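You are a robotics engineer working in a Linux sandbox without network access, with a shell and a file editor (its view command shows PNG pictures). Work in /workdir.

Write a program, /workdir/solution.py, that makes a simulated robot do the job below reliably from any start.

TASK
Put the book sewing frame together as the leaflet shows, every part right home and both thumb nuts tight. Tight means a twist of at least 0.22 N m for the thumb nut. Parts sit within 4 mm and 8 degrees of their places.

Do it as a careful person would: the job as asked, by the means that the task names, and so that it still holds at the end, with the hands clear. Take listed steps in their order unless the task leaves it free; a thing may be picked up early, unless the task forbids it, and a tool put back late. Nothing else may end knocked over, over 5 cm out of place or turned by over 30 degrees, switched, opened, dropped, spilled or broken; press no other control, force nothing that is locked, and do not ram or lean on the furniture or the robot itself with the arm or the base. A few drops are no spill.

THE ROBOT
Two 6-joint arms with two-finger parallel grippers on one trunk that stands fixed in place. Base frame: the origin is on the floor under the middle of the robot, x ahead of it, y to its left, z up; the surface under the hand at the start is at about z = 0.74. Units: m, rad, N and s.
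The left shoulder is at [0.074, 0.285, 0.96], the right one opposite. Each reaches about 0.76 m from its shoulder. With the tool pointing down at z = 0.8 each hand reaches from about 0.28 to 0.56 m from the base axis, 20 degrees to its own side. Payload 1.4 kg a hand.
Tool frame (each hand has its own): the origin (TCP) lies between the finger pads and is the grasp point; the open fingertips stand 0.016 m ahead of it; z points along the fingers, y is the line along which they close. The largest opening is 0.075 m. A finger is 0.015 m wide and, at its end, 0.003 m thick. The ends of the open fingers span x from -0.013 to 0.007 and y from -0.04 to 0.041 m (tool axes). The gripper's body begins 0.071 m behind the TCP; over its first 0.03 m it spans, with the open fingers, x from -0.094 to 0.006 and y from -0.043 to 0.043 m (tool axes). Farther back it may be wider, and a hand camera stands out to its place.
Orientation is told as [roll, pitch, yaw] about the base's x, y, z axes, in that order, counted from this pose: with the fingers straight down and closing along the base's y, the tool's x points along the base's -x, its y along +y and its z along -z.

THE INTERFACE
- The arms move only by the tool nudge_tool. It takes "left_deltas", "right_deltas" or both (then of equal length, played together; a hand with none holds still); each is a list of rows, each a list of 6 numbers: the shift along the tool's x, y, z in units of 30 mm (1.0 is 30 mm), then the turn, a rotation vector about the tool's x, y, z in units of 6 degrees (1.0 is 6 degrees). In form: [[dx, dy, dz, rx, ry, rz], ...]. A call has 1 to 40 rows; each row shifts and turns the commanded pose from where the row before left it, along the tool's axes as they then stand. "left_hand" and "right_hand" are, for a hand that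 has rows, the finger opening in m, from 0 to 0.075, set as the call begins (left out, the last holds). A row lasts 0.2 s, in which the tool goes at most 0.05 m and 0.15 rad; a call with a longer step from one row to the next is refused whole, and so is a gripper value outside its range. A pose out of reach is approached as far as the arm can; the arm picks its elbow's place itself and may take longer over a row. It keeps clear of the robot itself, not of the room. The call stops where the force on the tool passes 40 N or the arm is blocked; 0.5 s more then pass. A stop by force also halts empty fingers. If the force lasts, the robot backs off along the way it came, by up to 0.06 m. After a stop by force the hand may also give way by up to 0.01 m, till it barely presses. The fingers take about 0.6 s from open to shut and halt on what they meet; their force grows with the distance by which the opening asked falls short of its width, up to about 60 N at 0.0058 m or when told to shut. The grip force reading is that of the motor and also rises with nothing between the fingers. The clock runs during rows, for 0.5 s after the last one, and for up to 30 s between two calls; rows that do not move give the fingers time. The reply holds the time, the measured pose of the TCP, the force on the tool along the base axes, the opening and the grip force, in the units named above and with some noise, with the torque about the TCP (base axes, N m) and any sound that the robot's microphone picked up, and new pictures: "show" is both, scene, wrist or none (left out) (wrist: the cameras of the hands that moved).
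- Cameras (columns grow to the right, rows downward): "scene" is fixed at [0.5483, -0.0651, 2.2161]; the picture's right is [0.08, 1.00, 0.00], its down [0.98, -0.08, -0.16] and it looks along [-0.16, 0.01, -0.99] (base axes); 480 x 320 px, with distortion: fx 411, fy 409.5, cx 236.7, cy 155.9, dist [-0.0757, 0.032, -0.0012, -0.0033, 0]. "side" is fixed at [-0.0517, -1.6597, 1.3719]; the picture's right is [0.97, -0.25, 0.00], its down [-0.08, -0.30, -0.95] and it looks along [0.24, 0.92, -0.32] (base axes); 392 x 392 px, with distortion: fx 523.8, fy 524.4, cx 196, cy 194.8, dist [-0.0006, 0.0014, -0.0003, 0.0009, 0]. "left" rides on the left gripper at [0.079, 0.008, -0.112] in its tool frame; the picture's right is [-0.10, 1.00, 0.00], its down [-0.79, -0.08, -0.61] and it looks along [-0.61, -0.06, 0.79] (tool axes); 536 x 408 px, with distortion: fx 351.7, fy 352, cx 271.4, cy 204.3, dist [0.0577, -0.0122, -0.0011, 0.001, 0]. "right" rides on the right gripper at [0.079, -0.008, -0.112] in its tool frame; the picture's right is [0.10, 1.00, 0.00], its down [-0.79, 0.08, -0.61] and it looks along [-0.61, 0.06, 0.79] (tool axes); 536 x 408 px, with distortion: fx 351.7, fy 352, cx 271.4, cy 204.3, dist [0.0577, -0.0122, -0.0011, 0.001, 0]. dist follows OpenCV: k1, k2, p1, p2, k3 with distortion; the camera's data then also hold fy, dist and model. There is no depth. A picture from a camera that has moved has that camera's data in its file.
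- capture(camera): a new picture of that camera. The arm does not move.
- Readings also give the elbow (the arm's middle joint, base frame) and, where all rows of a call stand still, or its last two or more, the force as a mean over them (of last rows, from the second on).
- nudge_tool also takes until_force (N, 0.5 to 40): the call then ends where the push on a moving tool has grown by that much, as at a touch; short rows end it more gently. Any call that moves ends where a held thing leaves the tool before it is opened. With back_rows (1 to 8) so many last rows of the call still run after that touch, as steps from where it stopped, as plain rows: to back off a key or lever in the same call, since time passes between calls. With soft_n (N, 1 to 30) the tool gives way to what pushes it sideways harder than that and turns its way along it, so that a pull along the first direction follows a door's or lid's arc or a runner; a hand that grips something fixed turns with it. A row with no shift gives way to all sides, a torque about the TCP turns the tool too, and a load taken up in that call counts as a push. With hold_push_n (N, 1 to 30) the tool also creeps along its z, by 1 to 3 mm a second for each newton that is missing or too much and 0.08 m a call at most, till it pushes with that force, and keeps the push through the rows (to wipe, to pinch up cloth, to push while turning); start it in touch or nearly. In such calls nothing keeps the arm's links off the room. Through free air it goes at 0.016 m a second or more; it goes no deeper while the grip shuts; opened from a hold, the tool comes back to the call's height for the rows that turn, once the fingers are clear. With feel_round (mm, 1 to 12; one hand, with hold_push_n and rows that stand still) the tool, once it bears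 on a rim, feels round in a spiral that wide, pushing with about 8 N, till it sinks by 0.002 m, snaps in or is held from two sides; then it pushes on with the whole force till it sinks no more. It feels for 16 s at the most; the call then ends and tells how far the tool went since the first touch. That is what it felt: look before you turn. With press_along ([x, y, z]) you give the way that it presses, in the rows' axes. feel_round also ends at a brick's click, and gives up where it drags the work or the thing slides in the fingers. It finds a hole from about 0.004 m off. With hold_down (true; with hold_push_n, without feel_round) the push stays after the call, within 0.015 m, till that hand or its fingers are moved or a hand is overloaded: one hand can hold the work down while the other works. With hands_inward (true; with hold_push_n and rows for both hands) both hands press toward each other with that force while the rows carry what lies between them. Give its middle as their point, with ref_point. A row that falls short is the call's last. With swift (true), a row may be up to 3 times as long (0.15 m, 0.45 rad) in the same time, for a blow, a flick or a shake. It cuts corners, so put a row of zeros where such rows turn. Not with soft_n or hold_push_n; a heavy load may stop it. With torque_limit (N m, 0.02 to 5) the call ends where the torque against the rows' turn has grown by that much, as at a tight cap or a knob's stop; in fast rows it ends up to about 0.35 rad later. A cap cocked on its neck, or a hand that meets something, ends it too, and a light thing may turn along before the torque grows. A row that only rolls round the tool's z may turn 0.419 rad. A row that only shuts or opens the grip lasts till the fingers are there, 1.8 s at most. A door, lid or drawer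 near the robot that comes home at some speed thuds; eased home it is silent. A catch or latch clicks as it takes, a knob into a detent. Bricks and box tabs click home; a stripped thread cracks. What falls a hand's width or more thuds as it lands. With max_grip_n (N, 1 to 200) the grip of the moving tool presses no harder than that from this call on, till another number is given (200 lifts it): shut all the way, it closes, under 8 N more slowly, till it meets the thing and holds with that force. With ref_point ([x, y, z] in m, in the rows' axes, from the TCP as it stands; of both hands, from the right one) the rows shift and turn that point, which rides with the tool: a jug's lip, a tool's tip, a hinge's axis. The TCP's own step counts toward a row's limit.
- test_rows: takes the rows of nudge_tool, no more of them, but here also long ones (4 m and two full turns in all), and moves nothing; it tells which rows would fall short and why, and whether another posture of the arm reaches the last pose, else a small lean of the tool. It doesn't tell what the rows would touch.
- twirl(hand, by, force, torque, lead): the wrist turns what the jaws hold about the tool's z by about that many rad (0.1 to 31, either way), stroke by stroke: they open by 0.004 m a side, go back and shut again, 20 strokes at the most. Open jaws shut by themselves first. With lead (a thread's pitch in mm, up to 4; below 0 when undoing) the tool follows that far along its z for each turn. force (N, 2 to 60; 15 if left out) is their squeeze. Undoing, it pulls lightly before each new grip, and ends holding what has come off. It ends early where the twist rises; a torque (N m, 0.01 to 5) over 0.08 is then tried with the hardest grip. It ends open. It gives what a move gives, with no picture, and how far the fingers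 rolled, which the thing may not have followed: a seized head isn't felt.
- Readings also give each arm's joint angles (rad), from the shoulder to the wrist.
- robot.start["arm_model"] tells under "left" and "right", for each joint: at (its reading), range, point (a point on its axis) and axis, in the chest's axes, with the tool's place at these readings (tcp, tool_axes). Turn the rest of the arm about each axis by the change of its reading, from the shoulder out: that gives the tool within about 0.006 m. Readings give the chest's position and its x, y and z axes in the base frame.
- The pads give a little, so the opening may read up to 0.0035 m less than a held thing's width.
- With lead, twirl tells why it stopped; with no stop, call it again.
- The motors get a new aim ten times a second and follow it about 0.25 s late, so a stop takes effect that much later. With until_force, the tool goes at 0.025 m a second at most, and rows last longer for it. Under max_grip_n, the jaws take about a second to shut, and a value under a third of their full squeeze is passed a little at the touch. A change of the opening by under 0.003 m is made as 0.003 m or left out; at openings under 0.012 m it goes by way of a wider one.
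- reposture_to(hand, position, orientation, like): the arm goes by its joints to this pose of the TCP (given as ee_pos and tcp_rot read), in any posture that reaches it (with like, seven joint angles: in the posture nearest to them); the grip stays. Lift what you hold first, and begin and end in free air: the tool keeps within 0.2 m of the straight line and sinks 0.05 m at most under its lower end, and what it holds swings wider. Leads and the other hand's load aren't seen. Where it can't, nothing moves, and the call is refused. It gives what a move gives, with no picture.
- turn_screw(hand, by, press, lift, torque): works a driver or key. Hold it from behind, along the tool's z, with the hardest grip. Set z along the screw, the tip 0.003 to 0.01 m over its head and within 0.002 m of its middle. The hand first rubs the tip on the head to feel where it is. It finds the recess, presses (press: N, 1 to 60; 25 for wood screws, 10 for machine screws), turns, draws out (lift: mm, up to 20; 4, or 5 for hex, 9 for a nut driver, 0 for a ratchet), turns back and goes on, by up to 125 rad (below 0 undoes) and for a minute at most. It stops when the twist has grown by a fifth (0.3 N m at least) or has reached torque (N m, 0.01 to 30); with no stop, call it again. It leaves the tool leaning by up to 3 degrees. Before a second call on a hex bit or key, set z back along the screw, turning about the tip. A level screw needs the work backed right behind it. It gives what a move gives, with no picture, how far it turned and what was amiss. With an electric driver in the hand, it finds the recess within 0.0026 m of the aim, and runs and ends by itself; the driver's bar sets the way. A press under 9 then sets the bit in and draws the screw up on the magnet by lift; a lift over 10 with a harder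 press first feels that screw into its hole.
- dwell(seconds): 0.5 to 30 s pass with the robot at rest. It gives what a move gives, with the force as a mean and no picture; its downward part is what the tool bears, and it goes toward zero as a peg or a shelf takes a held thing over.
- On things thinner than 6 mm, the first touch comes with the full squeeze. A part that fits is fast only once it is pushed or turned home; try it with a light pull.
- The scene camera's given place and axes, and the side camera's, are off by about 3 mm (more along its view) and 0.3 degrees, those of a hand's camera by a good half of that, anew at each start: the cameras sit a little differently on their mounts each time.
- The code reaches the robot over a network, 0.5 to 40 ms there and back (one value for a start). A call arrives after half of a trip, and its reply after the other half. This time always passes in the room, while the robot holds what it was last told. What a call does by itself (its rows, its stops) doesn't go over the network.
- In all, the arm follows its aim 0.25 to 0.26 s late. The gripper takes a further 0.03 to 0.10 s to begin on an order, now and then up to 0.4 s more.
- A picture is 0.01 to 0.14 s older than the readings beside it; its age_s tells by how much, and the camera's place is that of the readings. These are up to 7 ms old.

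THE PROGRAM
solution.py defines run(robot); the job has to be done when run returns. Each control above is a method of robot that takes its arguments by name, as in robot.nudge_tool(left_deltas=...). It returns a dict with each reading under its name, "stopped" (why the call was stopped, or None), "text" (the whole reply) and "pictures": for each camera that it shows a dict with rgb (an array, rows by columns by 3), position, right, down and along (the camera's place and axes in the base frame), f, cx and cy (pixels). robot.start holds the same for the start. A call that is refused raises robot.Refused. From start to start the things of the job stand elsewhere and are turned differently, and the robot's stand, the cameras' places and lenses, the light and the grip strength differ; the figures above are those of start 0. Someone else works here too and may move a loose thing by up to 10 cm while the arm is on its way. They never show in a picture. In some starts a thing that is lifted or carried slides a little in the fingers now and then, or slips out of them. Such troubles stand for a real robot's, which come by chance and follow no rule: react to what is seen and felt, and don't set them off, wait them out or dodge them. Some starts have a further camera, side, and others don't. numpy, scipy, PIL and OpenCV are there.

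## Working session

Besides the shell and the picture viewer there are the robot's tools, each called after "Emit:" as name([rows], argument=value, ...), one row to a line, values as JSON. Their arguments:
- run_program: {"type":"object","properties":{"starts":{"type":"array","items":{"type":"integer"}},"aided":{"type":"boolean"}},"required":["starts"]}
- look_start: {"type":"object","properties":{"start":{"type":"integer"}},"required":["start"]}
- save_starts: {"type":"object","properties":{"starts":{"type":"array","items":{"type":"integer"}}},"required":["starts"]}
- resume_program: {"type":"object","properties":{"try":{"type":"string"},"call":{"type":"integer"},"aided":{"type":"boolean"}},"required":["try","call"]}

Start 0 reads:
t: 0.0
left_ee_pos: [0.2718, 0.031, 0.9644]
left_tcp_rot: [0.002, -0.012, -0.011]
left_force: [-0.9, -0.3, -0.1]
left_torque: [-0.01, 0.0, -0.01]
left_width: 0.0751
left_finger_force: 0.1
left_joint angles: [0.817, 0.377, 0.0, 1.435, 1.323, 1.581, 0.806]
left_elbow: [0.14, 0.214, 1.205]
right_ee_pos: [0.3297, -0.2174, 0.9626]
right_tcp_rot: [0.005, -0.004, 0.003]
right_force: [0.6, 1.0, 0.1]
right_torque: [0.04, 0.02, 0.03]
right_width: 0.0751
right_finger_force: 0.0
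right_joint angles: [0.257, 0.195, 0.0, 1.679, 1.262, 1.567, 0.253]
right_elbow: [0.129, -0.2821, 1.219]
chest position: [0.0, -0.0001, 0.96]
chest axes: [[1.0, 0.0, 0.0], [0.0, 1.0, 0.0], [0.0, 0.0, 1.0]]
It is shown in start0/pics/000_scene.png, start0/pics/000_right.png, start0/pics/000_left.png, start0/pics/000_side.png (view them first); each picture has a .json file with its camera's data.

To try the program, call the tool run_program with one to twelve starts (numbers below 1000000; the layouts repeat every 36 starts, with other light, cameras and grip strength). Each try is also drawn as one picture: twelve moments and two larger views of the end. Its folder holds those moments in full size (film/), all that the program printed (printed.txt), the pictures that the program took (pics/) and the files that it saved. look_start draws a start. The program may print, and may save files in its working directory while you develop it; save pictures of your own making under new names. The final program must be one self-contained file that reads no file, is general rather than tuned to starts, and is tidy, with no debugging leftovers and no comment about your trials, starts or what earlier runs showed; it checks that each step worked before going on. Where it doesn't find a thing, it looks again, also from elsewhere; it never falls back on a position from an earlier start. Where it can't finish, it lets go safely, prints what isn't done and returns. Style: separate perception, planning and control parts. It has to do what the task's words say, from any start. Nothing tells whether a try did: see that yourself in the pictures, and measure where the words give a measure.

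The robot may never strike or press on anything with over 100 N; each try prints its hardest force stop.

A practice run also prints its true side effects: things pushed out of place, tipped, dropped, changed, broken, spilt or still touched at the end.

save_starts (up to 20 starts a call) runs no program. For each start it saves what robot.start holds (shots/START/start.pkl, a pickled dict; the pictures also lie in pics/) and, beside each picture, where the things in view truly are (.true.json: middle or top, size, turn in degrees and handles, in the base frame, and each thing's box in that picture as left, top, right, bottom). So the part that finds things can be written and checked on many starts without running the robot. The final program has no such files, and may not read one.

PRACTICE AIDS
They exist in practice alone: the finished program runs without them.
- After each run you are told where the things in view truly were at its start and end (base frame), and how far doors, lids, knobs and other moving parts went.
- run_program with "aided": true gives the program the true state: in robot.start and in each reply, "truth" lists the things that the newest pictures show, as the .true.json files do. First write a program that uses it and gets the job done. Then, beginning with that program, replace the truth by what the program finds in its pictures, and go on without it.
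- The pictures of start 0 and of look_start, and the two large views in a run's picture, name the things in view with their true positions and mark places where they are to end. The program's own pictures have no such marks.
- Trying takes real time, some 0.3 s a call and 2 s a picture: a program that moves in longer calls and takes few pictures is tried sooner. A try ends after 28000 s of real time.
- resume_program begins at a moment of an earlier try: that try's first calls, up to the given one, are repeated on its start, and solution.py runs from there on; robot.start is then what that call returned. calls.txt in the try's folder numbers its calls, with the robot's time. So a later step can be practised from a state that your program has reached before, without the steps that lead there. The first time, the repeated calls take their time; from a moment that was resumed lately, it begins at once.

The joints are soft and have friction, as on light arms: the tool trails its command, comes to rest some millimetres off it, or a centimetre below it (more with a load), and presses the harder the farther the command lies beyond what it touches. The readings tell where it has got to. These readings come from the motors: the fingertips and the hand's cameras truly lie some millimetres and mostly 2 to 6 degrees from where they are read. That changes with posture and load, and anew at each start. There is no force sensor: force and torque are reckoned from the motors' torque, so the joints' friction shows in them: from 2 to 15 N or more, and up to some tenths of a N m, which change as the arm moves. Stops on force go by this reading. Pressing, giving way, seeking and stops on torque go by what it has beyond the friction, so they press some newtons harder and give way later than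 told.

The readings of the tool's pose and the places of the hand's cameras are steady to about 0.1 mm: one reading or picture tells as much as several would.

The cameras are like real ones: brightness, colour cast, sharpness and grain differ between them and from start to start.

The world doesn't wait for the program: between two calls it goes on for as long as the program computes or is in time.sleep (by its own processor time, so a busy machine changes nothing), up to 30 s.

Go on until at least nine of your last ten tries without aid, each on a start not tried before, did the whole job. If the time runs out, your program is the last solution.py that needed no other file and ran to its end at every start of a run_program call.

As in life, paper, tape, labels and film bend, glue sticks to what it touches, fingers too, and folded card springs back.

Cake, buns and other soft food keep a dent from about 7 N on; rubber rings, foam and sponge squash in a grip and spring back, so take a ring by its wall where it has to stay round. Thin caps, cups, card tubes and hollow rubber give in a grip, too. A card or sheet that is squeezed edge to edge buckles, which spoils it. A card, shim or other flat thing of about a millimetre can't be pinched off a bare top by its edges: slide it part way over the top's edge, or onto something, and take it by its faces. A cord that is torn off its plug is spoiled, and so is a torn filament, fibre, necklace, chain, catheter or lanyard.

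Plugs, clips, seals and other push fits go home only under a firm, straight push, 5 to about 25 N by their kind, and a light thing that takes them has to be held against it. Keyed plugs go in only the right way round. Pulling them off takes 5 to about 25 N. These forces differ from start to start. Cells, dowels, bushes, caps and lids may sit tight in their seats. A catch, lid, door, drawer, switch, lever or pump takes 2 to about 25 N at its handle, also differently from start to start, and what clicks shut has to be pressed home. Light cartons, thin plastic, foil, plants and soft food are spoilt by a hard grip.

```bash
cd /workdir; ls -laR . | head -50; cat start0/pics/*.json; nproc; free -g; python3 -V
```

```text
.:
total 16
drwxr-xr-x  4 agent agent 4096 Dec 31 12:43 .
drwxr-xr-x 22 root  root  4096 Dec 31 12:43 ..
drwxr-xr-x  2 agent agent 4096 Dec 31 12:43 pics
drwxr-xr-x  3 agent agent 4096 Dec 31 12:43 start0

./pics:
total 8
drwxr-xr-x 2 agent agent 4096 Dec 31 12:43 .
drwxr-xr-x 4 agent agent 4096 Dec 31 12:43 ..

./start0:
total 12
drwxr-xr-x 3 agent agent 4096 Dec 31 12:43 .
drwxr-xr-x 4 agent agent 4096 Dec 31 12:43 ..
drwxr-xr-x 2 agent agent 4096 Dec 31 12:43 pics

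./start0/pics:
total 1032
drwxr-xr-x 2 agent agent   4096 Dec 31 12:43 .
drwxr-xr-x 3 agent agent   4096 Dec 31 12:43 ..
-rw-r--r-- 1 agent agent    275 Jan  1  1970 000_left.json
-rw-r--r-- 1 agent agent 266550 Jan  1  1970 000_left.png
-rw-r--r-- 1 agent agent    273 Jan  1  1970 000_right.json
-rw-r--r-- 1 agent agent 318506 Jan  1  1970 000_right.png
-rw-r--r-- 1 agent agent    277 Jan  1  1970 000_scene.json
-rw-r--r-- 1 agent agent 217882 Jan  1  1970 000_scene.png
-rw-r--r-- 1 agent agent    278 Jan  1  1970 000_side.json
-rw-r--r-- 1 agent agent 218284 Jan  1  1970 000_side.png
{"position": [0.1913, 0.0387, 1.0756], "right": [0.1067, 0.9943, 0.0004], "down": [0.7784, -0.0837, 0.622], "along": [0.6185, -0.0661, -0.783], "f": 351.7, "cx": 271.4, "cy": 204.3, "fy": 352.0, "dist": [0.0577, -0.0122, -0.0011, 0.001, 0], "model": "radial", "age_s": 0.101}{"position": [0.2501, -0.2256, 1.0748], "right": [-0.1015, 0.9949, 0.0015], "down": [0.7838, 0.079, 0.616], "along": [0.6127, 0.0637, -0.7877], "f": 351.7, "cx": 271.4, "cy": 204.3, "fy": 352.0, "dist": [0.0577, -0.0122, -0.0011, 0.001, 0], "model": "radial", "age_s": 0.1}{"position": [0.5483, -0.0651, 2.2161], "right": [0.0815, 0.9967, 0.0], "down": [0.9842, -0.0805, -0.1576], "along": [-0.1571, 0.0128, -0.9875], "f": 411.0, "cx": 236.7, "cy": 155.9, "fy": 409.5, "dist": [-0.0757, 0.032, -0.0012, -0.0033, 0], "model": "radial", "age_s": 0.118}{"position": [-0.0517, -1.6597, 1.3719], "right": [0.9671, -0.2542, 0.0], "down": [-0.0801, -0.3047, -0.9491], "along": [0.2413, 0.9179, -0.315], "f": 523.8, "cx": 196.0, "cy": 194.8, "fy": 524.4, "dist": [-0.0006, 0.0014, -0.0003, 0.0009, 0], "model": "radial", "age_s": 0.123}2
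               total        used        free      shared  buff/cache   available
Mem:               3           0           3           0           0           3
Swap:              0           0           0
Python 3.13.15
```

View /workdir/start0/pics/000_scene.png

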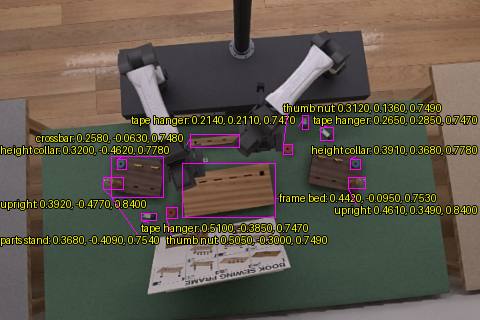

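View /workdir/start0/pics/000_right.png

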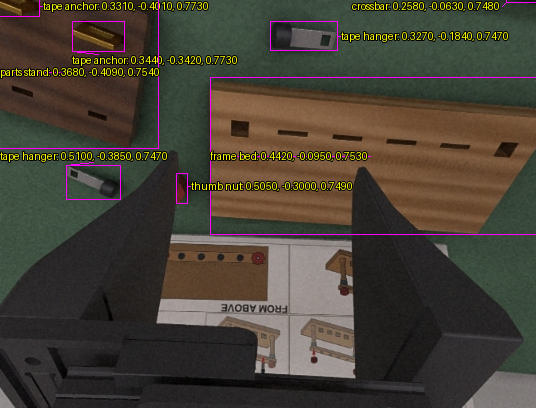

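View /workdir/start0/pics/000_left.png

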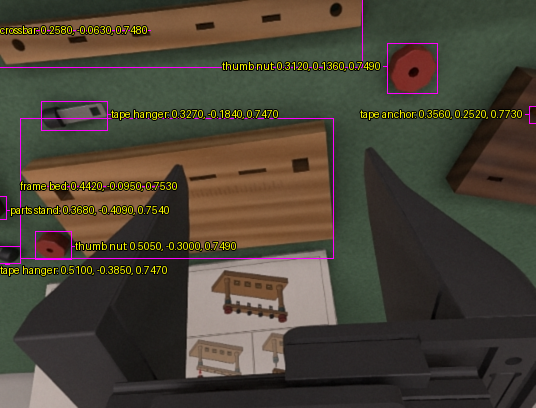

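View /workdir/start0/pics/000_side.png

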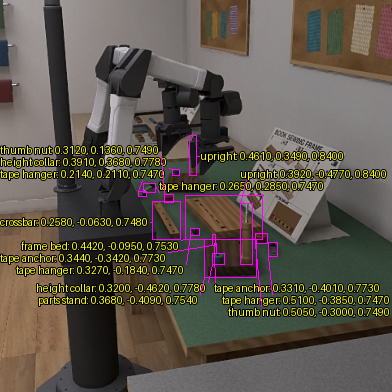

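Emit:
save_starts(starts=[0,1,2,3,4,5,6,7,8,9,10,11,12,13,14,15,16,17])

```text
shots/0: start.pkl, pics/000_scene.true.json, pics/000_right.true.json, pics/000_left.true.json, pics/000_side.true.json
shots/1: start.pkl, pics/000_scene.true.json, pics/000_right.true.json, pics/000_left.true.json, pics/000_side.true.json
shots/2: start.pkl, pics/000_scene.true.json, pics/000_right.true.json, pics/000_left.true.json, pics/000_side.true.json
shots/3: start.pkl, pics/000_scene.true.json, pics/000_right.true.json, pics/000_left.true.json, pics/000_side.true.json
shots/4: start.pkl, pics/000_scene.true.json, pics/000_right.true.json, pics/000_left.true.json, pics/000_side.true.json
shots/5: start.pkl, pics/000_scene.true.json, pics/000_right.true.json, pics/000_left.true.json, pics/000_side.true.json
shots/6: start.pkl, pics/000_scene.true.json, pics/000_right.true.json, pics/000_left.true.json, pics/000_side.true.json
shots/7: start.pkl, pics/000_scene.true.json, pics/000_right.true.json, pics/000_left.true.json, pics/000_side.true.json
shots/8: start.pkl, pics/000_scene.true.json, pics/000_right.true.json, pics/000_left.true.json, pics/000_side.true.json
shots/9: start.pkl, pics/000_scene.true.json, pics/000_right.true.json, pics/000_left.true.json, pics/000_side.true.json
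shots/10: start.pkl, pics/000_scene.true.json, pics/000_right.true.json, pics/000_left.true.json, pics/000_side.true.json
shots/11: start.pkl, pics/000_scene.true.json, pics/000_right.true.json, pics/000_left.true.json, pics/000_side.true.json
shots/12: start.pkl, pics/000_scene.true.json, pics/000_right.true.json, pics/000_left.true.json, pics/000_side.true.json
shots/13: start.pkl, pics/000_scene.true.json, pics/000_right.true.json, pics/000_left.true.json, pics/000_side.true.json
shots/14: start.pkl, pics/000_scene.true.json, pics/000_right.true.json, pics/000_left.true.json, pics/000_side.true.json
shots/15: start.pkl, pics/000_scene.true.json, pics/000_right.true.json, pics/000_left.true.json, pics/000_side.true.json
shots/16: start.pkl, pics/000_scene.true.json, pics/000_right.true.json, pics/000_left.true.json, pics/000_side.true.json
shots/17: start.pkl, pics/000_scene.true.json, pics/000_right.true.json, pics/000_left.true.json, pics/000_side.true.json
```

Emit:
save_starts(starts=[18,19,20,21,22,23,24,25,26,27,28,29,30,31,32,33,34,35])

```text
shots/18: start.pkl, pics/000_scene.true.json, pics/000_right.true.json, pics/000_left.true.json, pics/000_side.true.json
shots/19: start.pkl, pics/000_scene.true.json, pics/000_right.true.json, pics/000_left.true.json, pics/000_side.true.json
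shots/20: start.pkl, pics/000_scene.true.json, pics/000_right.true.json, pics/000_left.true.json, pics/000_side.true.json
shots/21: start.pkl, pics/000_scene.true.json, pics/000_right.true.json, pics/000_left.true.json, pics/000_side.true.json
shots/22: start.pkl, pics/000_scene.true.json, pics/000_right.true.json, pics/000_left.true.json, pics/000_side.true.json
shots/23: start.pkl, pics/000_scene.true.json, pics/000_right.true.json, pics/000_left.true.json, pics/000_side.true.json
shots/24: start.pkl, pics/000_scene.true.json, pics/000_right.true.json, pics/000_left.true.json, pics/000_side.true.json
shots/25: start.pkl, pics/000_scene.true.json, pics/000_right.true.json, pics/000_left.true.json, pics/000_side.true.json
shots/26: start.pkl, pics/000_scene.true.json, pics/000_right.true.json, pics/000_left.true.json, pics/000_side.true.json
shots/27: start.pkl, pics/000_scene.true.json, pics/000_right.true.json, pics/000_left.true.json, pics/000_side.true.json
shots/28: start.pkl, pics/000_scene.true.json, pics/000_right.true.json, pics/000_left.true.json, pics/000_side.true.json
shots/29: start.pkl, pics/000_scene.true.json, pics/000_right.true.json, pics/000_left.true.json, pics/000_side.true.json
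shots/30: start.pkl, pics/000_scene.true.json, pics/000_right.true.json, pics/000_left.true.json, pics/000_side.true.json
shots/31: start.pkl, pics/000_scene.true.json, pics/000_right.true.json, pics/000_left.true.json, pics/000_side.true.json
shots/32: start.pkl, pics/000_scene.true.json, pics/000_right.true.json, pics/000_left.true.json, pics/000_side.true.json
shots/33: start.pkl, pics/000_scene.true.json, pics/000_right.true.json, pics/000_left.true.json, pics/000_side.true.json
shots/34: start.pkl, pics/000_scene.true.json, pics/000_right.true.json, pics/000_left.true.json, pics/000_side.true.json
shots/35: start.pkl, pics/000_scene.true.json, pics/000_right.true.json, pics/000_left.true.json, pics/000_side.true.json
```

```bash
cd /workdir; ls shots/0 shots/0/pics; python3 -c "
import json,pickle
for c in ['scene','right','left','side']:
    print(c)
    d=json.load(open(f'shots/0/pics/000_{c}.true.json'))
    if isinstance(d,dict):
        for k,v in d.items():
            if isinstance(v,list):
                for x in v: print(k,x)
            else: print(k,v)
    else:
        for x in d: print(x)
s=pickle.load(open('shots/0/start.pkl','rb'))
for k,v in s.items():
    if k!='pictures': print(k,v)
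    else:
        for c,p in v.items(): print(c,{a:(b.shape if a=='rgb' else b) for a,b in p.items()})
"; pip list 2>/dev/null
```

```text
shots/0:
pics
start.pkl

shots/0/pics:
000_left.json
000_left.png
000_left.true.json
000_right.json
000_right.png
000_right.true.json
000_scene.json
000_scene.png
000_scene.true.json
000_side.json
000_side.png
000_side.true.json
scene
time_s 0.0
things {'name': 'frame bed', 'centre': [0.442, -0.095, 0.753], 'size': [0.32, 0.15, 0.026], 'yaw': -86.0, 'tilt': 0, 'foot_top_z': [0.74, 0.766], 'box': [182, 163, 275, 217]}
things {'name': 'tape hanger', 'centre': [0.265, 0.285, 0.747], 'size': [0.02, 0.02, 0.056], 'yaw': 130.0, 'tilt': 80, 'foot_top_z': [0.731, 0.763], 'box': [320, 127, 333, 140]}
things {'name': 'tape anchor', 'centre': [0.356, 0.252, 0.773], 'size': [0.028, 0.004, 0.034], 'yaw': -106.0, 'tilt': 0, 'foot_top_z': [0.756, 0.79]}
things {'name': 'tape hanger', 'centre': [0.214, 0.211, 0.747], 'size': [0.02, 0.02, 0.056], 'yaw': 85.0, 'tilt': 79, 'foot_top_z': [0.732, 0.762], 'box': [302, 115, 308, 129]}
things {'name': 'tape anchor', 'centre': [0.331, -0.401, 0.773], 'size': [0.028, 0.004, 0.034], 'yaw': -102.0, 'tilt': 0, 'foot_top_z': [0.756, 0.79]}
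things {'name': 'tape hanger', 'centre': [0.51, -0.385, 0.747], 'size': [0.02, 0.02, 0.056], 'yaw': 166.0, 'tilt': 79, 'foot_top_z': [0.732, 0.762], 'box': [141, 213, 156, 220]}
things {'name': 'tape anchor', 'centre': [0.344, -0.342, 0.773], 'size': [0.028, 0.004, 0.034], 'yaw': -102.0, 'tilt': 0, 'foot_top_z': [0.756, 0.79]}
things {'name': 'tape hanger', 'centre': [0.327, -0.184, 0.747], 'size': [0.02, 0.02, 0.056], 'yaw': 2.0, 'tilt': 79, 'foot_top_z': [0.732, 0.762]}
things {'name': 'upright', 'centre': [0.461, 0.349, 0.84], 'size': [0.027, 0.027, 0.18], 'yaw': -106.0, 'tilt': 0, 'foot_top_z': [0.75, 0.93], 'box': [348, 177, 365, 188]}
things {'name': 'height collar', 'centre': [0.391, 0.368, 0.778], 'size': [0.03, 0.03, 0.02], 'yaw': -106.0, 'tilt': 0, 'foot_top_z': [0.768, 0.788], 'box': [350, 159, 360, 169]}
things {'name': 'upright', 'centre': [0.392, -0.477, 0.84], 'size': [0.027, 0.027, 0.18], 'yaw': -102.0, 'tilt': 0, 'foot_top_z': [0.75, 0.93], 'box': [103, 177, 123, 189]}
things {'name': 'height collar', 'centre': [0.32, -0.462, 0.778], 'size': [0.03, 0.03, 0.02], 'yaw': -102.0, 'tilt': 0, 'foot_top_z': [0.768, 0.788], 'box': [117, 159, 126, 169]}
things {'name': 'crossbar', 'centre': [0.258, -0.063, 0.748], 'size': [0.304, 0.028, 0.016], 'yaw': -89.0, 'tilt': 0, 'foot_top_z': [0.74, 0.756], 'box': [190, 134, 239, 147]}
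things {'name': 'thumb nut', 'centre': [0.312, 0.136, 0.749], 'size': [0.036, 0.036, 0.018], 'yaw': 53.0, 'tilt': 0, 'foot_top_z': [0.74, 0.758], 'box': [283, 144, 292, 154]}
things {'name': 'thumb nut', 'centre': [0.505, -0.3, 0.749], 'size': [0.036, 0.036, 0.018], 'yaw': 89.0, 'tilt': 0, 'foot_top_z': [0.74, 0.758], 'box': [166, 207, 177, 218]}
things {'name': 'parts stand', 'centre': [0.368, -0.409, 0.754], 'size': [0.18, 0.125, 0.028], 'yaw': -102.0, 'tilt': 0, 'foot_top_z': [0.74, 0.768], 'box': [111, 156, 163, 197]}
right
time_s 0.0
things {'name': 'frame bed', 'centre': [0.442, -0.095, 0.753], 'size': [0.32, 0.15, 0.026], 'yaw': -86.0, 'tilt': 0, 'foot_top_z': [0.74, 0.766], 'box': [210, 77, 547, 234]}
things {'name': 'tape hanger', 'centre': [0.265, 0.285, 0.747], 'size': [0.02, 0.02, 0.056], 'yaw': 130.0, 'tilt': 80, 'foot_top_z': [0.731, 0.763]}
things {'name': 'tape anchor', 'centre': [0.356, 0.252, 0.773], 'size': [0.028, 0.004, 0.034], 'yaw': -106.0, 'tilt': 0, 'foot_top_z': [0.756, 0.79]}
things {'name': 'tape hanger', 'centre': [0.214, 0.211, 0.747], 'size': [0.02, 0.02, 0.056], 'yaw': 85.0, 'tilt': 79, 'foot_top_z': [0.732, 0.762]}
things {'name': 'tape anchor', 'centre': [0.331, -0.401, 0.773], 'size': [0.028, 0.004, 0.034], 'yaw': -102.0, 'tilt': 0, 'foot_top_z': [0.756, 0.79], 'box': [-5, -7, 39, 16]}
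things {'name': 'tape hanger', 'centre': [0.51, -0.385, 0.747], 'size': [0.02, 0.02, 0.056], 'yaw': 166.0, 'tilt': 79, 'foot_top_z': [0.732, 0.762], 'box': [66, 165, 120, 199]}
things {'name': 'tape anchor', 'centre': [0.344, -0.342, 0.773], 'size': [0.028, 0.004, 0.034], 'yaw': -102.0, 'tilt': 0, 'foot_top_z': [0.756, 0.79], 'box': [72, 21, 124, 51]}
things {'name': 'tape hanger', 'centre': [0.327, -0.184, 0.747], 'size': [0.02, 0.02, 0.056], 'yaw': 2.0, 'tilt': 79, 'foot_top_z': [0.732, 0.762], 'box': [270, 21, 337, 50]}
things {'name': 'upright', 'centre': [0.461, 0.349, 0.84], 'size': [0.027, 0.027, 0.18], 'yaw': -106.0, 'tilt': 0, 'foot_top_z': [0.75, 0.93]}
things {'name': 'height collar', 'centre': [0.391, 0.368, 0.778], 'size': [0.03, 0.03, 0.02], 'yaw': -106.0, 'tilt': 0, 'foot_top_z': [0.768, 0.788]}
things {'name': 'upright', 'centre': [0.392, -0.477, 0.84], 'size': [0.027, 0.027, 0.18], 'yaw': -102.0, 'tilt': 0, 'foot_top_z': [0.75, 0.93]}
things {'name': 'height collar', 'centre': [0.32, -0.462, 0.778], 'size': [0.03, 0.03, 0.02], 'yaw': -102.0, 'tilt': 0, 'foot_top_z': [0.768, 0.788]}
things {'name': 'crossbar', 'centre': [0.258, -0.063, 0.748], 'size': [0.304, 0.028, 0.016], 'yaw': -89.0, 'tilt': 0, 'foot_top_z': [0.74, 0.756], 'box': [506, -8, 549, 2]}
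things {'name': 'thumb nut', 'centre': [0.312, 0.136, 0.749], 'size': [0.036, 0.036, 0.018], 'yaw': 53.0, 'tilt': 0, 'foot_top_z': [0.74, 0.758]}
things {'name': 'thumb nut', 'centre': [0.505, -0.3, 0.749], 'size': [0.036, 0.036, 0.018], 'yaw': 89.0, 'tilt': 0, 'foot_top_z': [0.74, 0.758], 'box': [176, 173, 187, 203]}
things {'name': 'parts stand', 'centre': [0.368, -0.409, 0.754], 'size': [0.18, 0.125, 0.028], 'yaw': -102.0, 'tilt': 0, 'foot_top_z': [0.74, 0.768], 'box': [-5, -7, 158, 148]}
left
time_s 0.0
things {'name': 'frame bed', 'centre': [0.442, -0.095, 0.753], 'size': [0.32, 0.15, 0.026], 'yaw': -86.0, 'tilt': 0, 'foot_top_z': [0.74, 0.766], 'box': [20, 118, 333, 258]}
things {'name': 'tape hanger', 'centre': [0.265, 0.285, 0.747], 'size': [0.02, 0.02, 0.056], 'yaw': 130.0, 'tilt': 80, 'foot_top_z': [0.731, 0.763]}
things {'name': 'tape anchor', 'centre': [0.356, 0.252, 0.773], 'size': [0.028, 0.004, 0.034], 'yaw': -106.0, 'tilt': 0, 'foot_top_z': [0.756, 0.79], 'box': [529, 106, 546, 123]}
things {'name': 'tape hanger', 'centre': [0.214, 0.211, 0.747], 'size': [0.02, 0.02, 0.056], 'yaw': 85.0, 'tilt': 79, 'foot_top_z': [0.732, 0.762]}
things {'name': 'tape anchor', 'centre': [0.331, -0.401, 0.773], 'size': [0.028, 0.004, 0.034], 'yaw': -102.0, 'tilt': 0, 'foot_top_z': [0.756, 0.79]}
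things {'name': 'tape hanger', 'centre': [0.51, -0.385, 0.747], 'size': [0.02, 0.02, 0.056], 'yaw': 166.0, 'tilt': 79, 'foot_top_z': [0.732, 0.762], 'box': [-2, 246, 20, 263]}
things {'name': 'tape anchor', 'centre': [0.344, -0.342, 0.773], 'size': [0.028, 0.004, 0.034], 'yaw': -102.0, 'tilt': 0, 'foot_top_z': [0.756, 0.79]}
things {'name': 'tape hanger', 'centre': [0.327, -0.184, 0.747], 'size': [0.02, 0.02, 0.056], 'yaw': 2.0, 'tilt': 79, 'foot_top_z': [0.732, 0.762], 'box': [41, 101, 107, 130]}
things {'name': 'upright', 'centre': [0.461, 0.349, 0.84], 'size': [0.027, 0.027, 0.18], 'yaw': -106.0, 'tilt': 0, 'foot_top_z': [0.75, 0.93]}
things {'name': 'height collar', 'centre': [0.391, 0.368, 0.778], 'size': [0.03, 0.03, 0.02], 'yaw': -106.0, 'tilt': 0, 'foot_top_z': [0.768, 0.788]}
things {'name': 'upright', 'centre': [0.392, -0.477, 0.84], 'size': [0.027, 0.027, 0.18], 'yaw': -102.0, 'tilt': 0, 'foot_top_z': [0.75, 0.93]}
things {'name': 'height collar', 'centre': [0.32, -0.462, 0.778], 'size': [0.03, 0.03, 0.02], 'yaw': -102.0, 'tilt': 0, 'foot_top_z': [0.768, 0.788]}
things {'name': 'crossbar', 'centre': [0.258, -0.063, 0.748], 'size': [0.304, 0.028, 0.016], 'yaw': -89.0, 'tilt': 0, 'foot_top_z': [0.74, 0.756], 'box': [-5, -7, 362, 67]}
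things {'name': 'thumb nut', 'centre': [0.312, 0.136, 0.749], 'size': [0.036, 0.036, 0.018], 'yaw': 53.0, 'tilt': 0, 'foot_top_z': [0.74, 0.758], 'box': [387, 43, 437, 93]}
things {'name': 'thumb nut', 'centre': [0.505, -0.3, 0.749], 'size': [0.036, 0.036, 0.018], 'yaw': 89.0, 'tilt': 0, 'foot_top_z': [0.74, 0.758], 'box': [35, 231, 71, 259]}
things {'name': 'parts stand', 'centre': [0.368, -0.409, 0.754], 'size': [0.18, 0.125, 0.028], 'yaw': -102.0, 'tilt': 0, 'foot_top_z': [0.74, 0.768], 'box': [-1, 196, 6, 219]}
side
time_s 0.0
things {'name': 'frame bed', 'centre': [0.442, -0.095, 0.753], 'size': [0.32, 0.15, 0.026], 'yaw': -86.0, 'tilt': 0, 'foot_top_z': [0.74, 0.766], 'box': [185, 195, 262, 239]}
things {'name': 'tape hanger', 'centre': [0.265, 0.285, 0.747], 'size': [0.02, 0.02, 0.056], 'yaw': 130.0, 'tilt': 80, 'foot_top_z': [0.731, 0.763], 'box': [143, 183, 155, 192]}
things {'name': 'tape anchor', 'centre': [0.356, 0.252, 0.773], 'size': [0.028, 0.004, 0.034], 'yaw': -106.0, 'tilt': 0, 'foot_top_z': [0.756, 0.79]}
things {'name': 'tape hanger', 'centre': [0.214, 0.211, 0.747], 'size': [0.02, 0.02, 0.056], 'yaw': 85.0, 'tilt': 79, 'foot_top_z': [0.732, 0.762], 'box': [138, 191, 146, 196]}
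things {'name': 'tape anchor', 'centre': [0.331, -0.401, 0.773], 'size': [0.028, 0.004, 0.034], 'yaw': -102.0, 'tilt': 0, 'foot_top_z': [0.756, 0.79], 'box': [214, 243, 216, 253]}
things {'name': 'tape hanger', 'centre': [0.51, -0.385, 0.747], 'size': [0.02, 0.02, 0.056], 'yaw': 166.0, 'tilt': 79, 'foot_top_z': [0.732, 0.762], 'box': [268, 242, 277, 256]}
things {'name': 'tape anchor', 'centre': [0.344, -0.342, 0.773], 'size': [0.028, 0.004, 0.034], 'yaw': -102.0, 'tilt': 0, 'foot_top_z': [0.756, 0.79], 'box': [212, 234, 215, 245]}
things {'name': 'tape hanger', 'centre': [0.327, -0.184, 0.747], 'size': [0.02, 0.02, 0.056], 'yaw': 2.0, 'tilt': 79, 'foot_top_z': [0.732, 0.762], 'box': [190, 228, 199, 235]}
things {'name': 'upright', 'centre': [0.461, 0.349, 0.84], 'size': [0.027, 0.027, 0.18], 'yaw': -106.0, 'tilt': 0, 'foot_top_z': [0.75, 0.93], 'box': [189, 135, 196, 175]}
things {'name': 'height collar', 'centre': [0.391, 0.368, 0.778], 'size': [0.03, 0.03, 0.02], 'yaw': -106.0, 'tilt': 0, 'foot_top_z': [0.768, 0.788], 'box': [172, 169, 179, 175]}
things {'name': 'upright', 'centre': [0.392, -0.477, 0.84], 'size': [0.027, 0.027, 0.18], 'yaw': -102.0, 'tilt': 0, 'foot_top_z': [0.75, 0.93], 'box': [240, 203, 252, 264]}
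things {'name': 'height collar', 'centre': [0.32, -0.462, 0.778], 'size': [0.03, 0.03, 0.02], 'yaw': -102.0, 'tilt': 0, 'foot_top_z': [0.768, 0.788], 'box': [212, 253, 224, 264]}
things {'name': 'crossbar', 'centre': [0.258, -0.063, 0.748], 'size': [0.304, 0.028, 0.016], 'yaw': -89.0, 'tilt': 0, 'foot_top_z': [0.74, 0.756], 'box': [152, 201, 180, 239]}
things {'name': 'thumb nut', 'centre': [0.312, 0.136, 0.749], 'size': [0.036, 0.036, 0.018], 'yaw': 53.0, 'tilt': 0, 'foot_top_z': [0.74, 0.758], 'box': [164, 194, 173, 202]}
things {'name': 'thumb nut', 'centre': [0.505, -0.3, 0.749], 'size': [0.036, 0.036, 0.018], 'yaw': 89.0, 'tilt': 0, 'foot_top_z': [0.74, 0.758], 'box': [255, 233, 267, 243]}
things {'name': 'parts stand', 'centre': [0.368, -0.409, 0.754], 'size': [0.18, 0.125, 0.028], 'yaw': -102.0, 'tilt': 0, 'foot_top_z': [0.74, 0.768], 'box': [204, 239, 256, 277]}
stopped None
text t: 0.0
left_ee_pos: [0.2718, 0.031, 0.9644]
left_tcp_rot: [0.002, -0.012, -0.011]
left_force: [-0.9, -0.3, -0.1]
left_torque: [-0.01, 0.0, -0.01]
left_width: 0.0751
left_finger_force: 0.1
left_joint angles: [0.817, 0.377, 0.0, 1.435, 1.323, 1.581, 0.806]
left_elbow: [0.14, 0.214, 1.205]
right_ee_pos: [0.3297, -0.2174, 0.9626]
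right_tcp_rot: [0.005, -0.004, 0.003]
right_force: [0.6, 1.0, 0.1]
right_torque: [0.04, 0.02, 0.03]
right_width: 0.0751
right_finger_force: 0.0
right_joint angles: [0.257, 0.195, 0.0, 1.679, 1.262, 1.567, 0.253]
right_elbow: [0.129, -0.2821, 1.219]
chest position: [0.0, -0.0001, 0.96]
chest axes: [[1.0, 0.0, 0.0], [0.0, 1.0, 0.0], [0.0, 0.0, 1.0]]
t 0.0
left_ee_pos [0.2718, 0.031, 0.9644]
left_tcp_rot [0.002, -0.012, -0.011]
left_force [-0.9, -0.3, -0.1]
left_torque [-0.01, 0.0, -0.01]
left_width 0.0751
left_finger_force 0.1
left_joint angles [0.817, 0.377, 0.0, 1.435, 1.323, 1.581, 0.806]
left_elbow [0.14, 0.214, 1.205]
right_ee_pos [0.3297, -0.2174, 0.9626]
right_tcp_rot [0.005, -0.004, 0.003]
right_force [0.6, 1.0, 0.1]
right_torque [0.04, 0.02, 0.03]
right_width 0.0751
right_finger_force 0.0
right_joint angles [0.257, 0.195, 0.0, 1.679, 1.262, 1.567, 0.253]
right_elbow [0.129, -0.2821, 1.219]
chest position [0.0, -0.0001, 0.96]
chest axes [[1.0, 0.0, 0.0], [0.0, 1.0, 0.0], [0.0, 0.0, 1.0]]
scene {'position': array([ 0.5483, -0.0651,  2.2161]), 'right': array([0.0815, 0.9967, 0.    ]), 'down': array([ 0.9842, -0.0805, -0.1576]), 'along': array([-0.1571,  0.0128, -0.9875]), 'f': 411.0, 'cx': 236.7, 'cy': 155.9, 'fy': 409.5, 'dist': array([-0.0757,  0.032 , -0.0012, -0.0033,  0.    ]), 'model': 'radial', 'age_s': 0.118, 'rgb': (320, 480, 3)}
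right {'position': array([ 0.2501, -0.2256,  1.0748]), 'right': array([-0.1015,  0.9949,  0.0015]), 'down': array([0.7838, 0.079 , 0.616 ]), 'along': array([ 0.6127,  0.0637, -0.7877]), 'f': 351.7, 'cx': 271.4, 'cy': 204.3, 'fy': 352.0, 'dist': array([ 0.0577, -0.0122, -0.0011,  0.001 ,  0.    ]), 'model': 'radial', 'age_s': 0.1, 'rgb': (408, 536, 3)}
left {'position': array([0.1913, 0.0387, 1.0756]), 'right': array([1.067e-01, 9.943e-01, 4.000e-04]), 'down': array([ 0.7784, -0.0837,  0.622 ]), 'along': array([ 0.6185, -0.0661, -0.783 ]), 'f': 351.7, 'cx': 271.4, 'cy': 204.3, 'fy': 352.0, 'dist': array([ 0.0577, -0.0122, -0.0011,  0.001 ,  0.    ]), 'model': 'radial', 'age_s': 0.101, 'rgb': (408, 536, 3)}
side {'position': array([-0.0517, -1.6597,  1.3719]), 'right': array([ 0.9671, -0.2542,  0.    ]), 'down': array([-0.0801, -0.3047, -0.9491]), 'along': array([ 0.2413,  0.9179, -0.315 ]), 'f': 523.8, 'cx': 196.0, 'cy': 194.8, 'fy': 524.4, 'dist': array([-0.0006,  0.0014, -0.0003,  0.0009,  0.    ]), 'model': 'radial', 'age_s': 0.123, 'rgb': (392, 392, 3)}
arm_model {'left': {'at': [0.81629, 0.37769, 0.0, 1.43449, 1.32244, 1.58092, 0.80652], 'range': [[-2.58309, 3.01942], [-1.53589, 2.05949], [0.0, 0.0], [0.03491, 3.05433], [-1.53589, 1.53589], [0.03491, 3.10669], [-2.05949, 2.05949]], 'point': [[0.06, 0.3, -0.0409], [0.0737, 0.2854, 0.0], [0.0737, 0.2854, 0.0], [0.1404, 0.2145, 0.2454], [0.3132, 0.0307, 0.245], [0.3406, 0.0016, 0.1713], [0.314, 0.0304, 0.1357]], 'axis': [[0.0, 0.0, -1.0], [0.7286, 0.685, 0.0], [0.0, 0.0, 0.0], [0.7286, 0.685, 0.0], [0.7286, 0.685, 0.0], [0.685, -0.7285, 0.0069], [-0.0121, -0.002, 0.9999]], 'slides': [False, False, False, False, False, False, False], 'tcp': [0.2715, 0.0311, 0.0042], 'tool_axes': [[-0.9999, 0.0097, -0.0121], [0.0097, 1.0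, 0.0021], [0.0121, 0.002, -0.9999]]}, 'right': {'at': [0.25639, 0.1953, 0.0, 1.67866, 1.26257, 1.56731, 0.25255], 'range': [[-2.58309, 3.01942], [-1.53589, 2.05949], [0.0, 0.0], [0.03491, 3.05433], [-1.53589, 1.53589], [0.03491, 3.10669], [-2.05949, 2.05949]], 'point': [[0.06, -0.3, -0.0409], [0.0793, -0.2949, 0.0], [0.0793, -0.2949, 0.0], [0.1289, -0.2819, 0.259], [0.3724, -0.2181, 0.2431], [0.411, -0.208, 0.1693], [0.3729, -0.2179, 0.1338]], 'axis': [[0.0, 0.0, 1.0], [-0.2535, 0.9673, 0.0], [0.0, 0.0, 0.0], [-0.2535, 0.9673, 0.0], [-0.2535, 0.9673, 0.0], [-0.9673, -0.2535, -0.0051], [0.004, 0.0047, -1.0]], 'slides': [False, False, False, False, False, False, False], 'tcp': [0.3295, -0.2174, 0.0026], 'tool_axes': [[-1.0, -0.0038, -0.004], [-0.0038, 1.0, 0.0047], [0.004, 0.0047, -1.0]]}}
```

```bash
cd /workdir; mkdir -p v; python3 -c "
from PIL import Image
import os
ims=[Image.open(f'shots/{i}/pics/000_scene.png') for i in range(12)]
W=Image.new('RGB',(480*3,320*4))
for i,im in enumerate(ims): W.paste(im,((i%3)*480,(i//3)*320))
W.save('v/a.png')
print([os.path.exists(f'shots/{i}/pics/000_side.png') for i in range(36)])
"
python3 -c "
import json,pickle
for i in range(36):
    d=json.load(open(f'shots/{i}/pics/000_scene.true.json'))['things']
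    from collections import Counter
    c=Counter(t['name'] for t in d)
    b=[t for t in d if t['name']=='frame bed'][0]
    cb=[t for t in d if t['name']=='crossbar'][0]
    u=[t for t in d if t['name']=='upright']
    print(i,list(c.values()),b['centre'],b['size'],b['yaw'],cb['centre'],cb['size'],cb['yaw'],u[0]['size'])
"

```

```text
[True, True, True, True, True, True, True, True, True, True, True, True, True, True, True, True, True, True, True, True, True, True, True, True, True, True, True, True, True, True, True, True, True, True, True, True]
0 [1, 4, 3, 2, 2, 1, 2, 1] [0.442, -0.095, 0.753] [0.32, 0.15, 0.026] -86.0 [0.258, -0.063, 0.748] [0.304, 0.028, 0.016] -89.0 [0.027, 0.027, 0.18]
1 [1, 4, 4, 2, 2, 1, 2] [0.548, 0.147, 0.753] [0.32, 0.15, 0.026] -83.0 [0.347, 0.258, 0.748] [0.304, 0.028, 0.016] -83.0 [0.027, 0.027, 0.18]
2 [1, 4, 4, 2, 2, 1, 2] [0.493, -0.008, 0.753] [0.32, 0.15, 0.026] -85.0 [0.315, -0.001, 0.748] [0.304, 0.028, 0.016] -74.0 [0.027, 0.027, 0.18]
3 [1, 4, 4, 2, 2, 1, 2] [0.477, 0.168, 0.753] [0.32, 0.15, 0.026] -85.0 [0.32, 0.143, 0.748] [0.304, 0.028, 0.016] 84.0 [0.027, 0.027, 0.18]
4 [1, 4, 4, 2, 2, 1, 2] [0.544, 0.016, 0.753] [0.32, 0.15, 0.026] -89.0 [0.36, -0.006, 0.748] [0.304, 0.028, 0.016] 66.0 [0.027, 0.027, 0.18]
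5 [1, 4, 4, 2, 2, 1, 2] [0.52, 0.032, 0.753] [0.32, 0.15, 0.026] -81.0 [0.321, 0.025, 0.748] [0.304, 0.028, 0.016] -79.0 [0.027, 0.027, 0.18]
6 [1, 4, 4, 2, 2, 1, 2] [0.611, 0.065, 0.753] [0.32, 0.15, 0.026] -90.0 [0.383, 0.152, 0.748] [0.304, 0.028, 0.016] 97.0 [0.027, 0.027, 0.18]
7 [1, 4, 4, 2, 2, 1, 2] [0.458, -0.007, 0.753] [0.32, 0.15, 0.026] 91.0 [0.251, -0.284, 0.748] [0.304, 0.028, 0.016] 88.0 [0.027, 0.027, 0.18]
8 [1, 4, 4, 2, 2, 1, 2] [0.577, 0.147, 0.753] [0.32, 0.15, 0.026] 86.0 [0.409, 0.221, 0.748] [0.304, 0.028, 0.016] 87.0 [0.027, 0.027, 0.18]
9 [1, 4, 4, 2, 2, 1, 2] [0.443, 0.07, 0.753] [0.32, 0.15, 0.026] -88.0 [0.283, 0.004, 0.748] [0.304, 0.028, 0.016] -80.0 [0.027, 0.027, 0.18]
10 [1, 4, 4, 2, 2, 1, 2] [0.564, -0.008, 0.753] [0.32, 0.15, 0.026] -97.0 [0.438, -0.038, 0.748] [0.304, 0.028, 0.016] 90.0 [0.027, 0.027, 0.18]
11 [1, 4, 4, 2, 2, 1, 2] [0.557, 0.083, 0.753] [0.32, 0.15, 0.026] -93.0 [0.33, 0.098, 0.748] [0.304, 0.028, 0.016] -77.0 [0.027, 0.027, 0.18]
12 [1, 4, 4, 2, 2, 1, 2] [0.499, 0.021, 0.753] [0.32, 0.15, 0.026] -72.0 [0.284, 0.119, 0.748] [0.304, 0.028, 0.016] -97.0 [0.027, 0.027, 0.18]
13 [1, 4, 4, 2, 2, 1, 2] [0.491, 0.184, 0.753] [0.32, 0.15, 0.026] -76.0 [0.302, 0.165, 0.748] [0.304, 0.028, 0.016] -103.0 [0.027, 0.027, 0.18]
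14 [1, 4, 4, 2, 2, 1, 2] [0.512, 0.049, 0.753] [0.32, 0.15, 0.026] -63.0 [0.333, -0.012, 0.748] [0.304, 0.028, 0.016] -90.0 [0.027, 0.027, 0.18]
15 [1, 4, 4, 2, 2, 1, 2] [0.585, 0.084, 0.753] [0.32, 0.15, 0.026] -76.0 [0.423, 0.012, 0.748] [0.304, 0.028, 0.016] -94.0 [0.027, 0.027, 0.18]
16 [1, 4, 4, 2, 2, 1, 2] [0.473, -0.008, 0.753] [0.32, 0.15, 0.026] -90.0 [0.322, 0.033, 0.748] [0.304, 0.028, 0.016] -91.0 [0.027, 0.027, 0.18]
17 [1, 4, 4, 2, 2, 1, 2] [0.525, 0.071, 0.753] [0.32, 0.15, 0.026] 98.0 [0.329, 0.116, 0.748] [0.304, 0.028, 0.016] 88.0 [0.027, 0.027, 0.18]
18 [1, 4, 4, 2, 2, 1, 2] [0.555, -0.031, 0.753] [0.32, 0.15, 0.026] -77.0 [0.408, -0.001, 0.748] [0.304, 0.028, 0.016] -88.0 [0.027, 0.027, 0.18]
19 [1, 4, 4, 2, 2, 1, 2] [0.525, 0.023, 0.753] [0.32, 0.15, 0.026] -95.0 [0.387, 0.064, 0.748] [0.304, 0.028, 0.016] -87.0 [0.027, 0.027, 0.18]
20 [1, 4, 4, 2, 2, 1, 2] [0.602, 0.004, 0.753] [0.32, 0.15, 0.026] -83.0 [0.423, -0.023, 0.748] [0.304, 0.028, 0.016] 96.0 [0.027, 0.027, 0.18]
21 [1, 4, 4, 2, 2, 1, 2] [0.53, 0.064, 0.753] [0.32, 0.15, 0.026] -102.0 [0.361, -0.023, 0.748] [0.304, 0.028, 0.016] -92.0 [0.027, 0.027, 0.18]
22 [1, 4, 4, 2, 2, 1, 2] [0.459, 0.021, 0.753] [0.32, 0.15, 0.026] -88.0 [0.29, 0.061, 0.748] [0.304, 0.028, 0.016] -98.0 [0.027, 0.027, 0.18]
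23 [1, 4, 4, 2, 2, 1, 2] [0.462, 0.085, 0.753] [0.32, 0.15, 0.026] -100.0 [0.276, 0.04, 0.748] [0.304, 0.028, 0.016] -86.0 [0.027, 0.027, 0.18]
24 [1, 3, 4, 2, 2, 1, 2, 1] [0.553, 0.101, 0.753] [0.32, 0.15, 0.026] -122.0 [0.347, 0.157, 0.748] [0.304, 0.028, 0.016] -92.0 [0.027, 0.027, 0.18]
25 [1, 4, 4, 2, 2, 1, 2] [0.434, -0.04, 0.753] [0.32, 0.15, 0.026] 90.0 [0.259, -0.044, 0.748] [0.304, 0.028, 0.016] -88.0 [0.027, 0.027, 0.18]
26 [1, 4, 4, 2, 2, 1, 2] [0.488, -0.075, 0.753] [0.32, 0.15, 0.026] -85.0 [0.331, -0.005, 0.748] [0.304, 0.028, 0.016] 95.0 [0.027, 0.027, 0.18]
27 [1, 4, 4, 2, 2, 1, 2] [0.541, 0.117, 0.753] [0.32, 0.15, 0.026] -93.0 [0.388, 0.043, 0.748] [0.304, 0.028, 0.016] -89.0 [0.027, 0.027, 0.18]
28 [1, 4, 4, 2, 2, 1, 2] [0.595, 0.027, 0.753] [0.32, 0.15, 0.026] -103.0 [0.442, -0.063, 0.748] [0.304, 0.028, 0.016] -91.0 [0.027, 0.027, 0.18]
29 [1, 4, 4, 2, 2, 1, 2] [0.477, 0.096, 0.753] [0.32, 0.15, 0.026] -88.0 [0.298, 0.112, 0.748] [0.304, 0.028, 0.016] 100.0 [0.027, 0.027, 0.18]
30 [1, 4, 4, 2, 2, 1, 2] [0.471, 0.045, 0.753] [0.32, 0.15, 0.026] -96.0 [0.248, 0.069, 0.748] [0.304, 0.028, 0.016] 85.0 [0.027, 0.027, 0.18]
31 [1, 4, 4, 2, 2, 1, 2] [0.595, -0.002, 0.753] [0.32, 0.15, 0.026] -107.0 [0.406, -0.017, 0.748] [0.304, 0.028, 0.016] 90.0 [0.027, 0.027, 0.18]
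32 [1, 4, 4, 2, 2, 1, 2] [0.543, 0.012, 0.753] [0.32, 0.15, 0.026] -87.0 [0.354, -0.025, 0.748] [0.304, 0.028, 0.016] 77.0 [0.027, 0.027, 0.18]
33 [1, 4, 4, 2, 2, 1, 2] [0.561, 0.041, 0.753] [0.32, 0.15, 0.026] -89.0 [0.353, 0.066, 0.748] [0.304, 0.028, 0.016] -72.0 [0.027, 0.027, 0.18]
34 [1, 4, 4, 2, 2, 1, 2] [0.509, 0.091, 0.753] [0.32, 0.15, 0.026] -83.0 [0.308, 0.144, 0.748] [0.304, 0.028, 0.016] -117.0 [0.027, 0.027, 0.18]
35 [1, 4, 4, 2, 2, 1, 2] [0.565, 0.04, 0.753] [0.32, 0.15, 0.026] -96.0 [0.402, 0.067, 0.748] [0.304, 0.028, 0.016] -82.0 [0.027, 0.027, 0.18]
```

View /workdir/v/a.png

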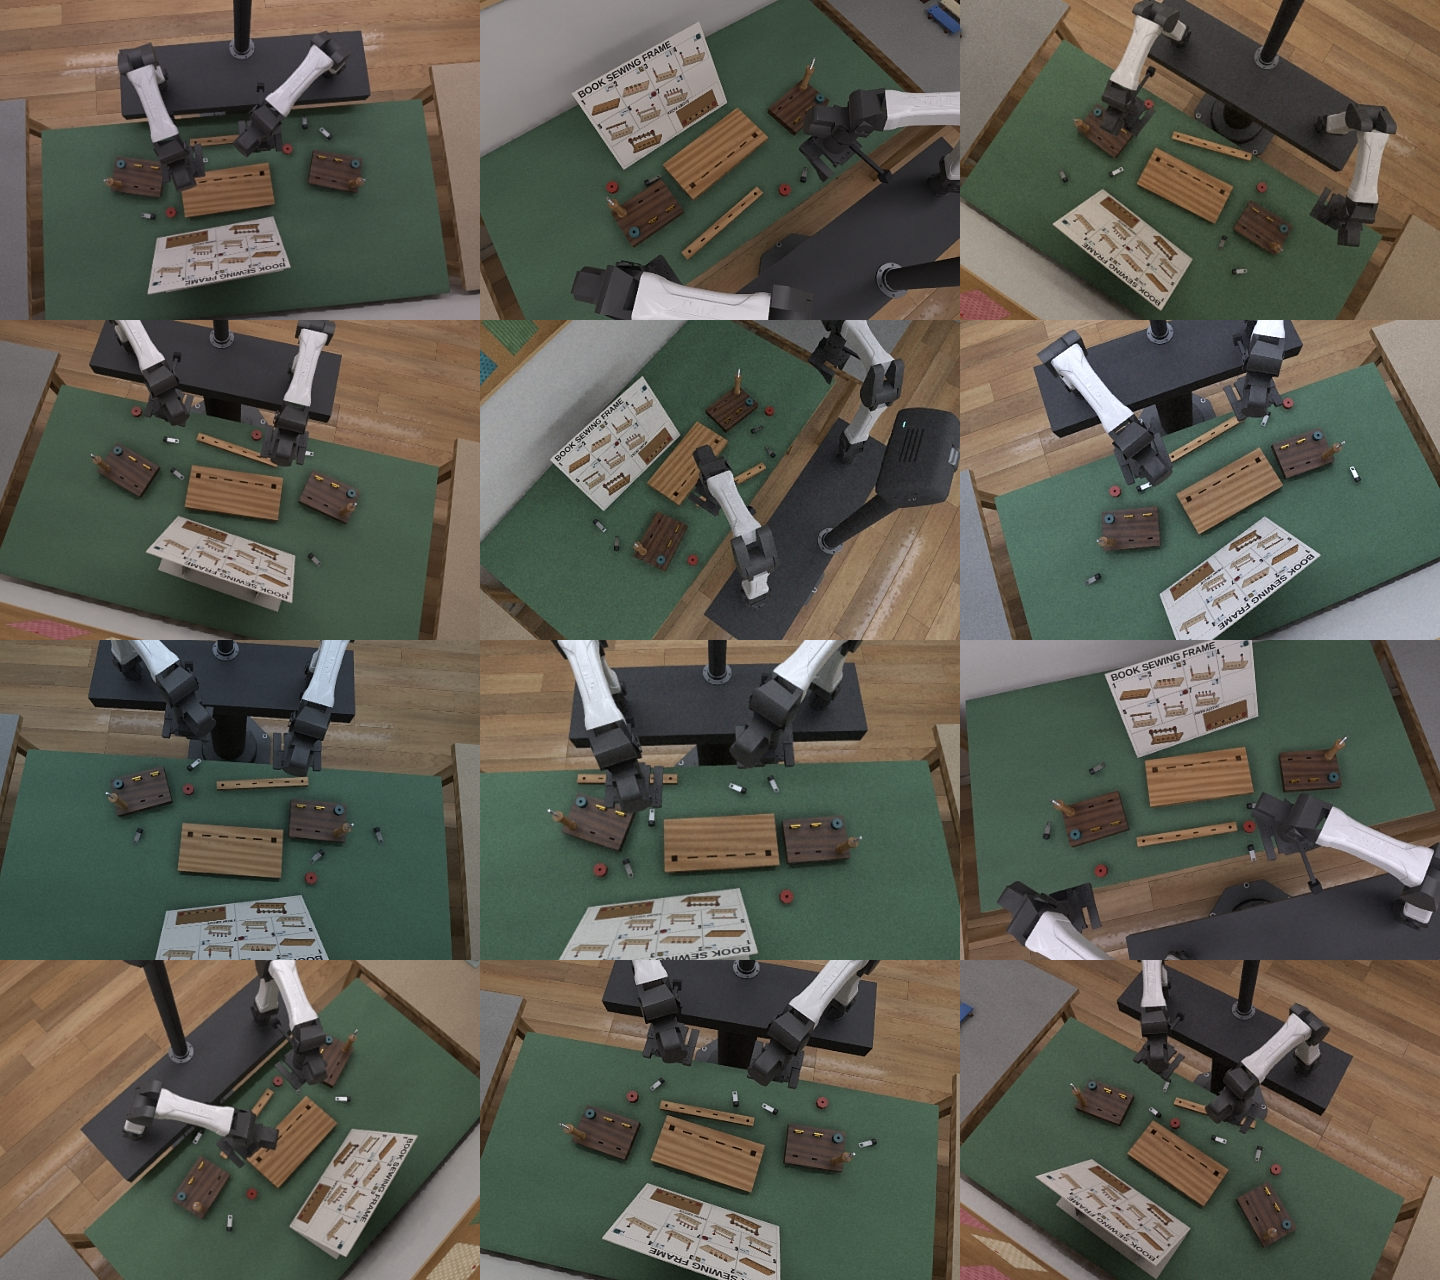

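Emit:
look_start(start=8)

```text
t: 0.0
left_ee_pos: [0.2042, 0.5126, 0.9619]
left_tcp_rot: [0.009, 0.003, 0.01]
left_force: [0.1, 0.4, 0.6]
left_torque: [0.03, 0.0, 0.02]
left_width: 0.075
left_finger_force: 0.1
left_joint angles: [-0.841, 0.045, 0.0, 1.852, 1.241, 1.58, -0.831]
left_elbow: [0.081, 0.324, 1.2241]
right_ee_pos: [0.2701, -0.0016, 0.9658]
right_tcp_rot: [0.015, 0.004, 0.016]
right_force: [0.6, 0.4, -0.7]
right_torque: [0.03, 0.0, -0.03]
right_width: 0.075
right_finger_force: 0.0
right_joint angles: [0.86, 0.464, 0.0, 1.307, 1.361, 1.559, 0.845]
right_elbow: [0.15, -0.1949, 1.1959]
chest position: [0.0, 0.0, 0.96]
chest axes: [[1.0, 0.0, 0.0], [0.0, 1.0, 0.0], [0.0, 0.0, 1.0]]
pictures: runs/003_start8/pics/000_scene.png, runs/003_start8/pics/000_right.png, runs/003_start8/pics/000_left.png, runs/003_start8/pics/000_side.png
```

```bash
cd /workdir; python3 -c "
from PIL import Image
ims=[Image.open(f'shots/{i}/pics/000_scene.png') for i in range(12,36)]
for k in range(2):
  W=Image.new('RGB',(480*3,320*4))
  for i,im in enumerate(ims[k*12:k*12+12]): W.paste(im,((i%3)*480,(i//3)*320))
  W.save(f'v/a{k}.png')
"
```

```text
(no output)
```

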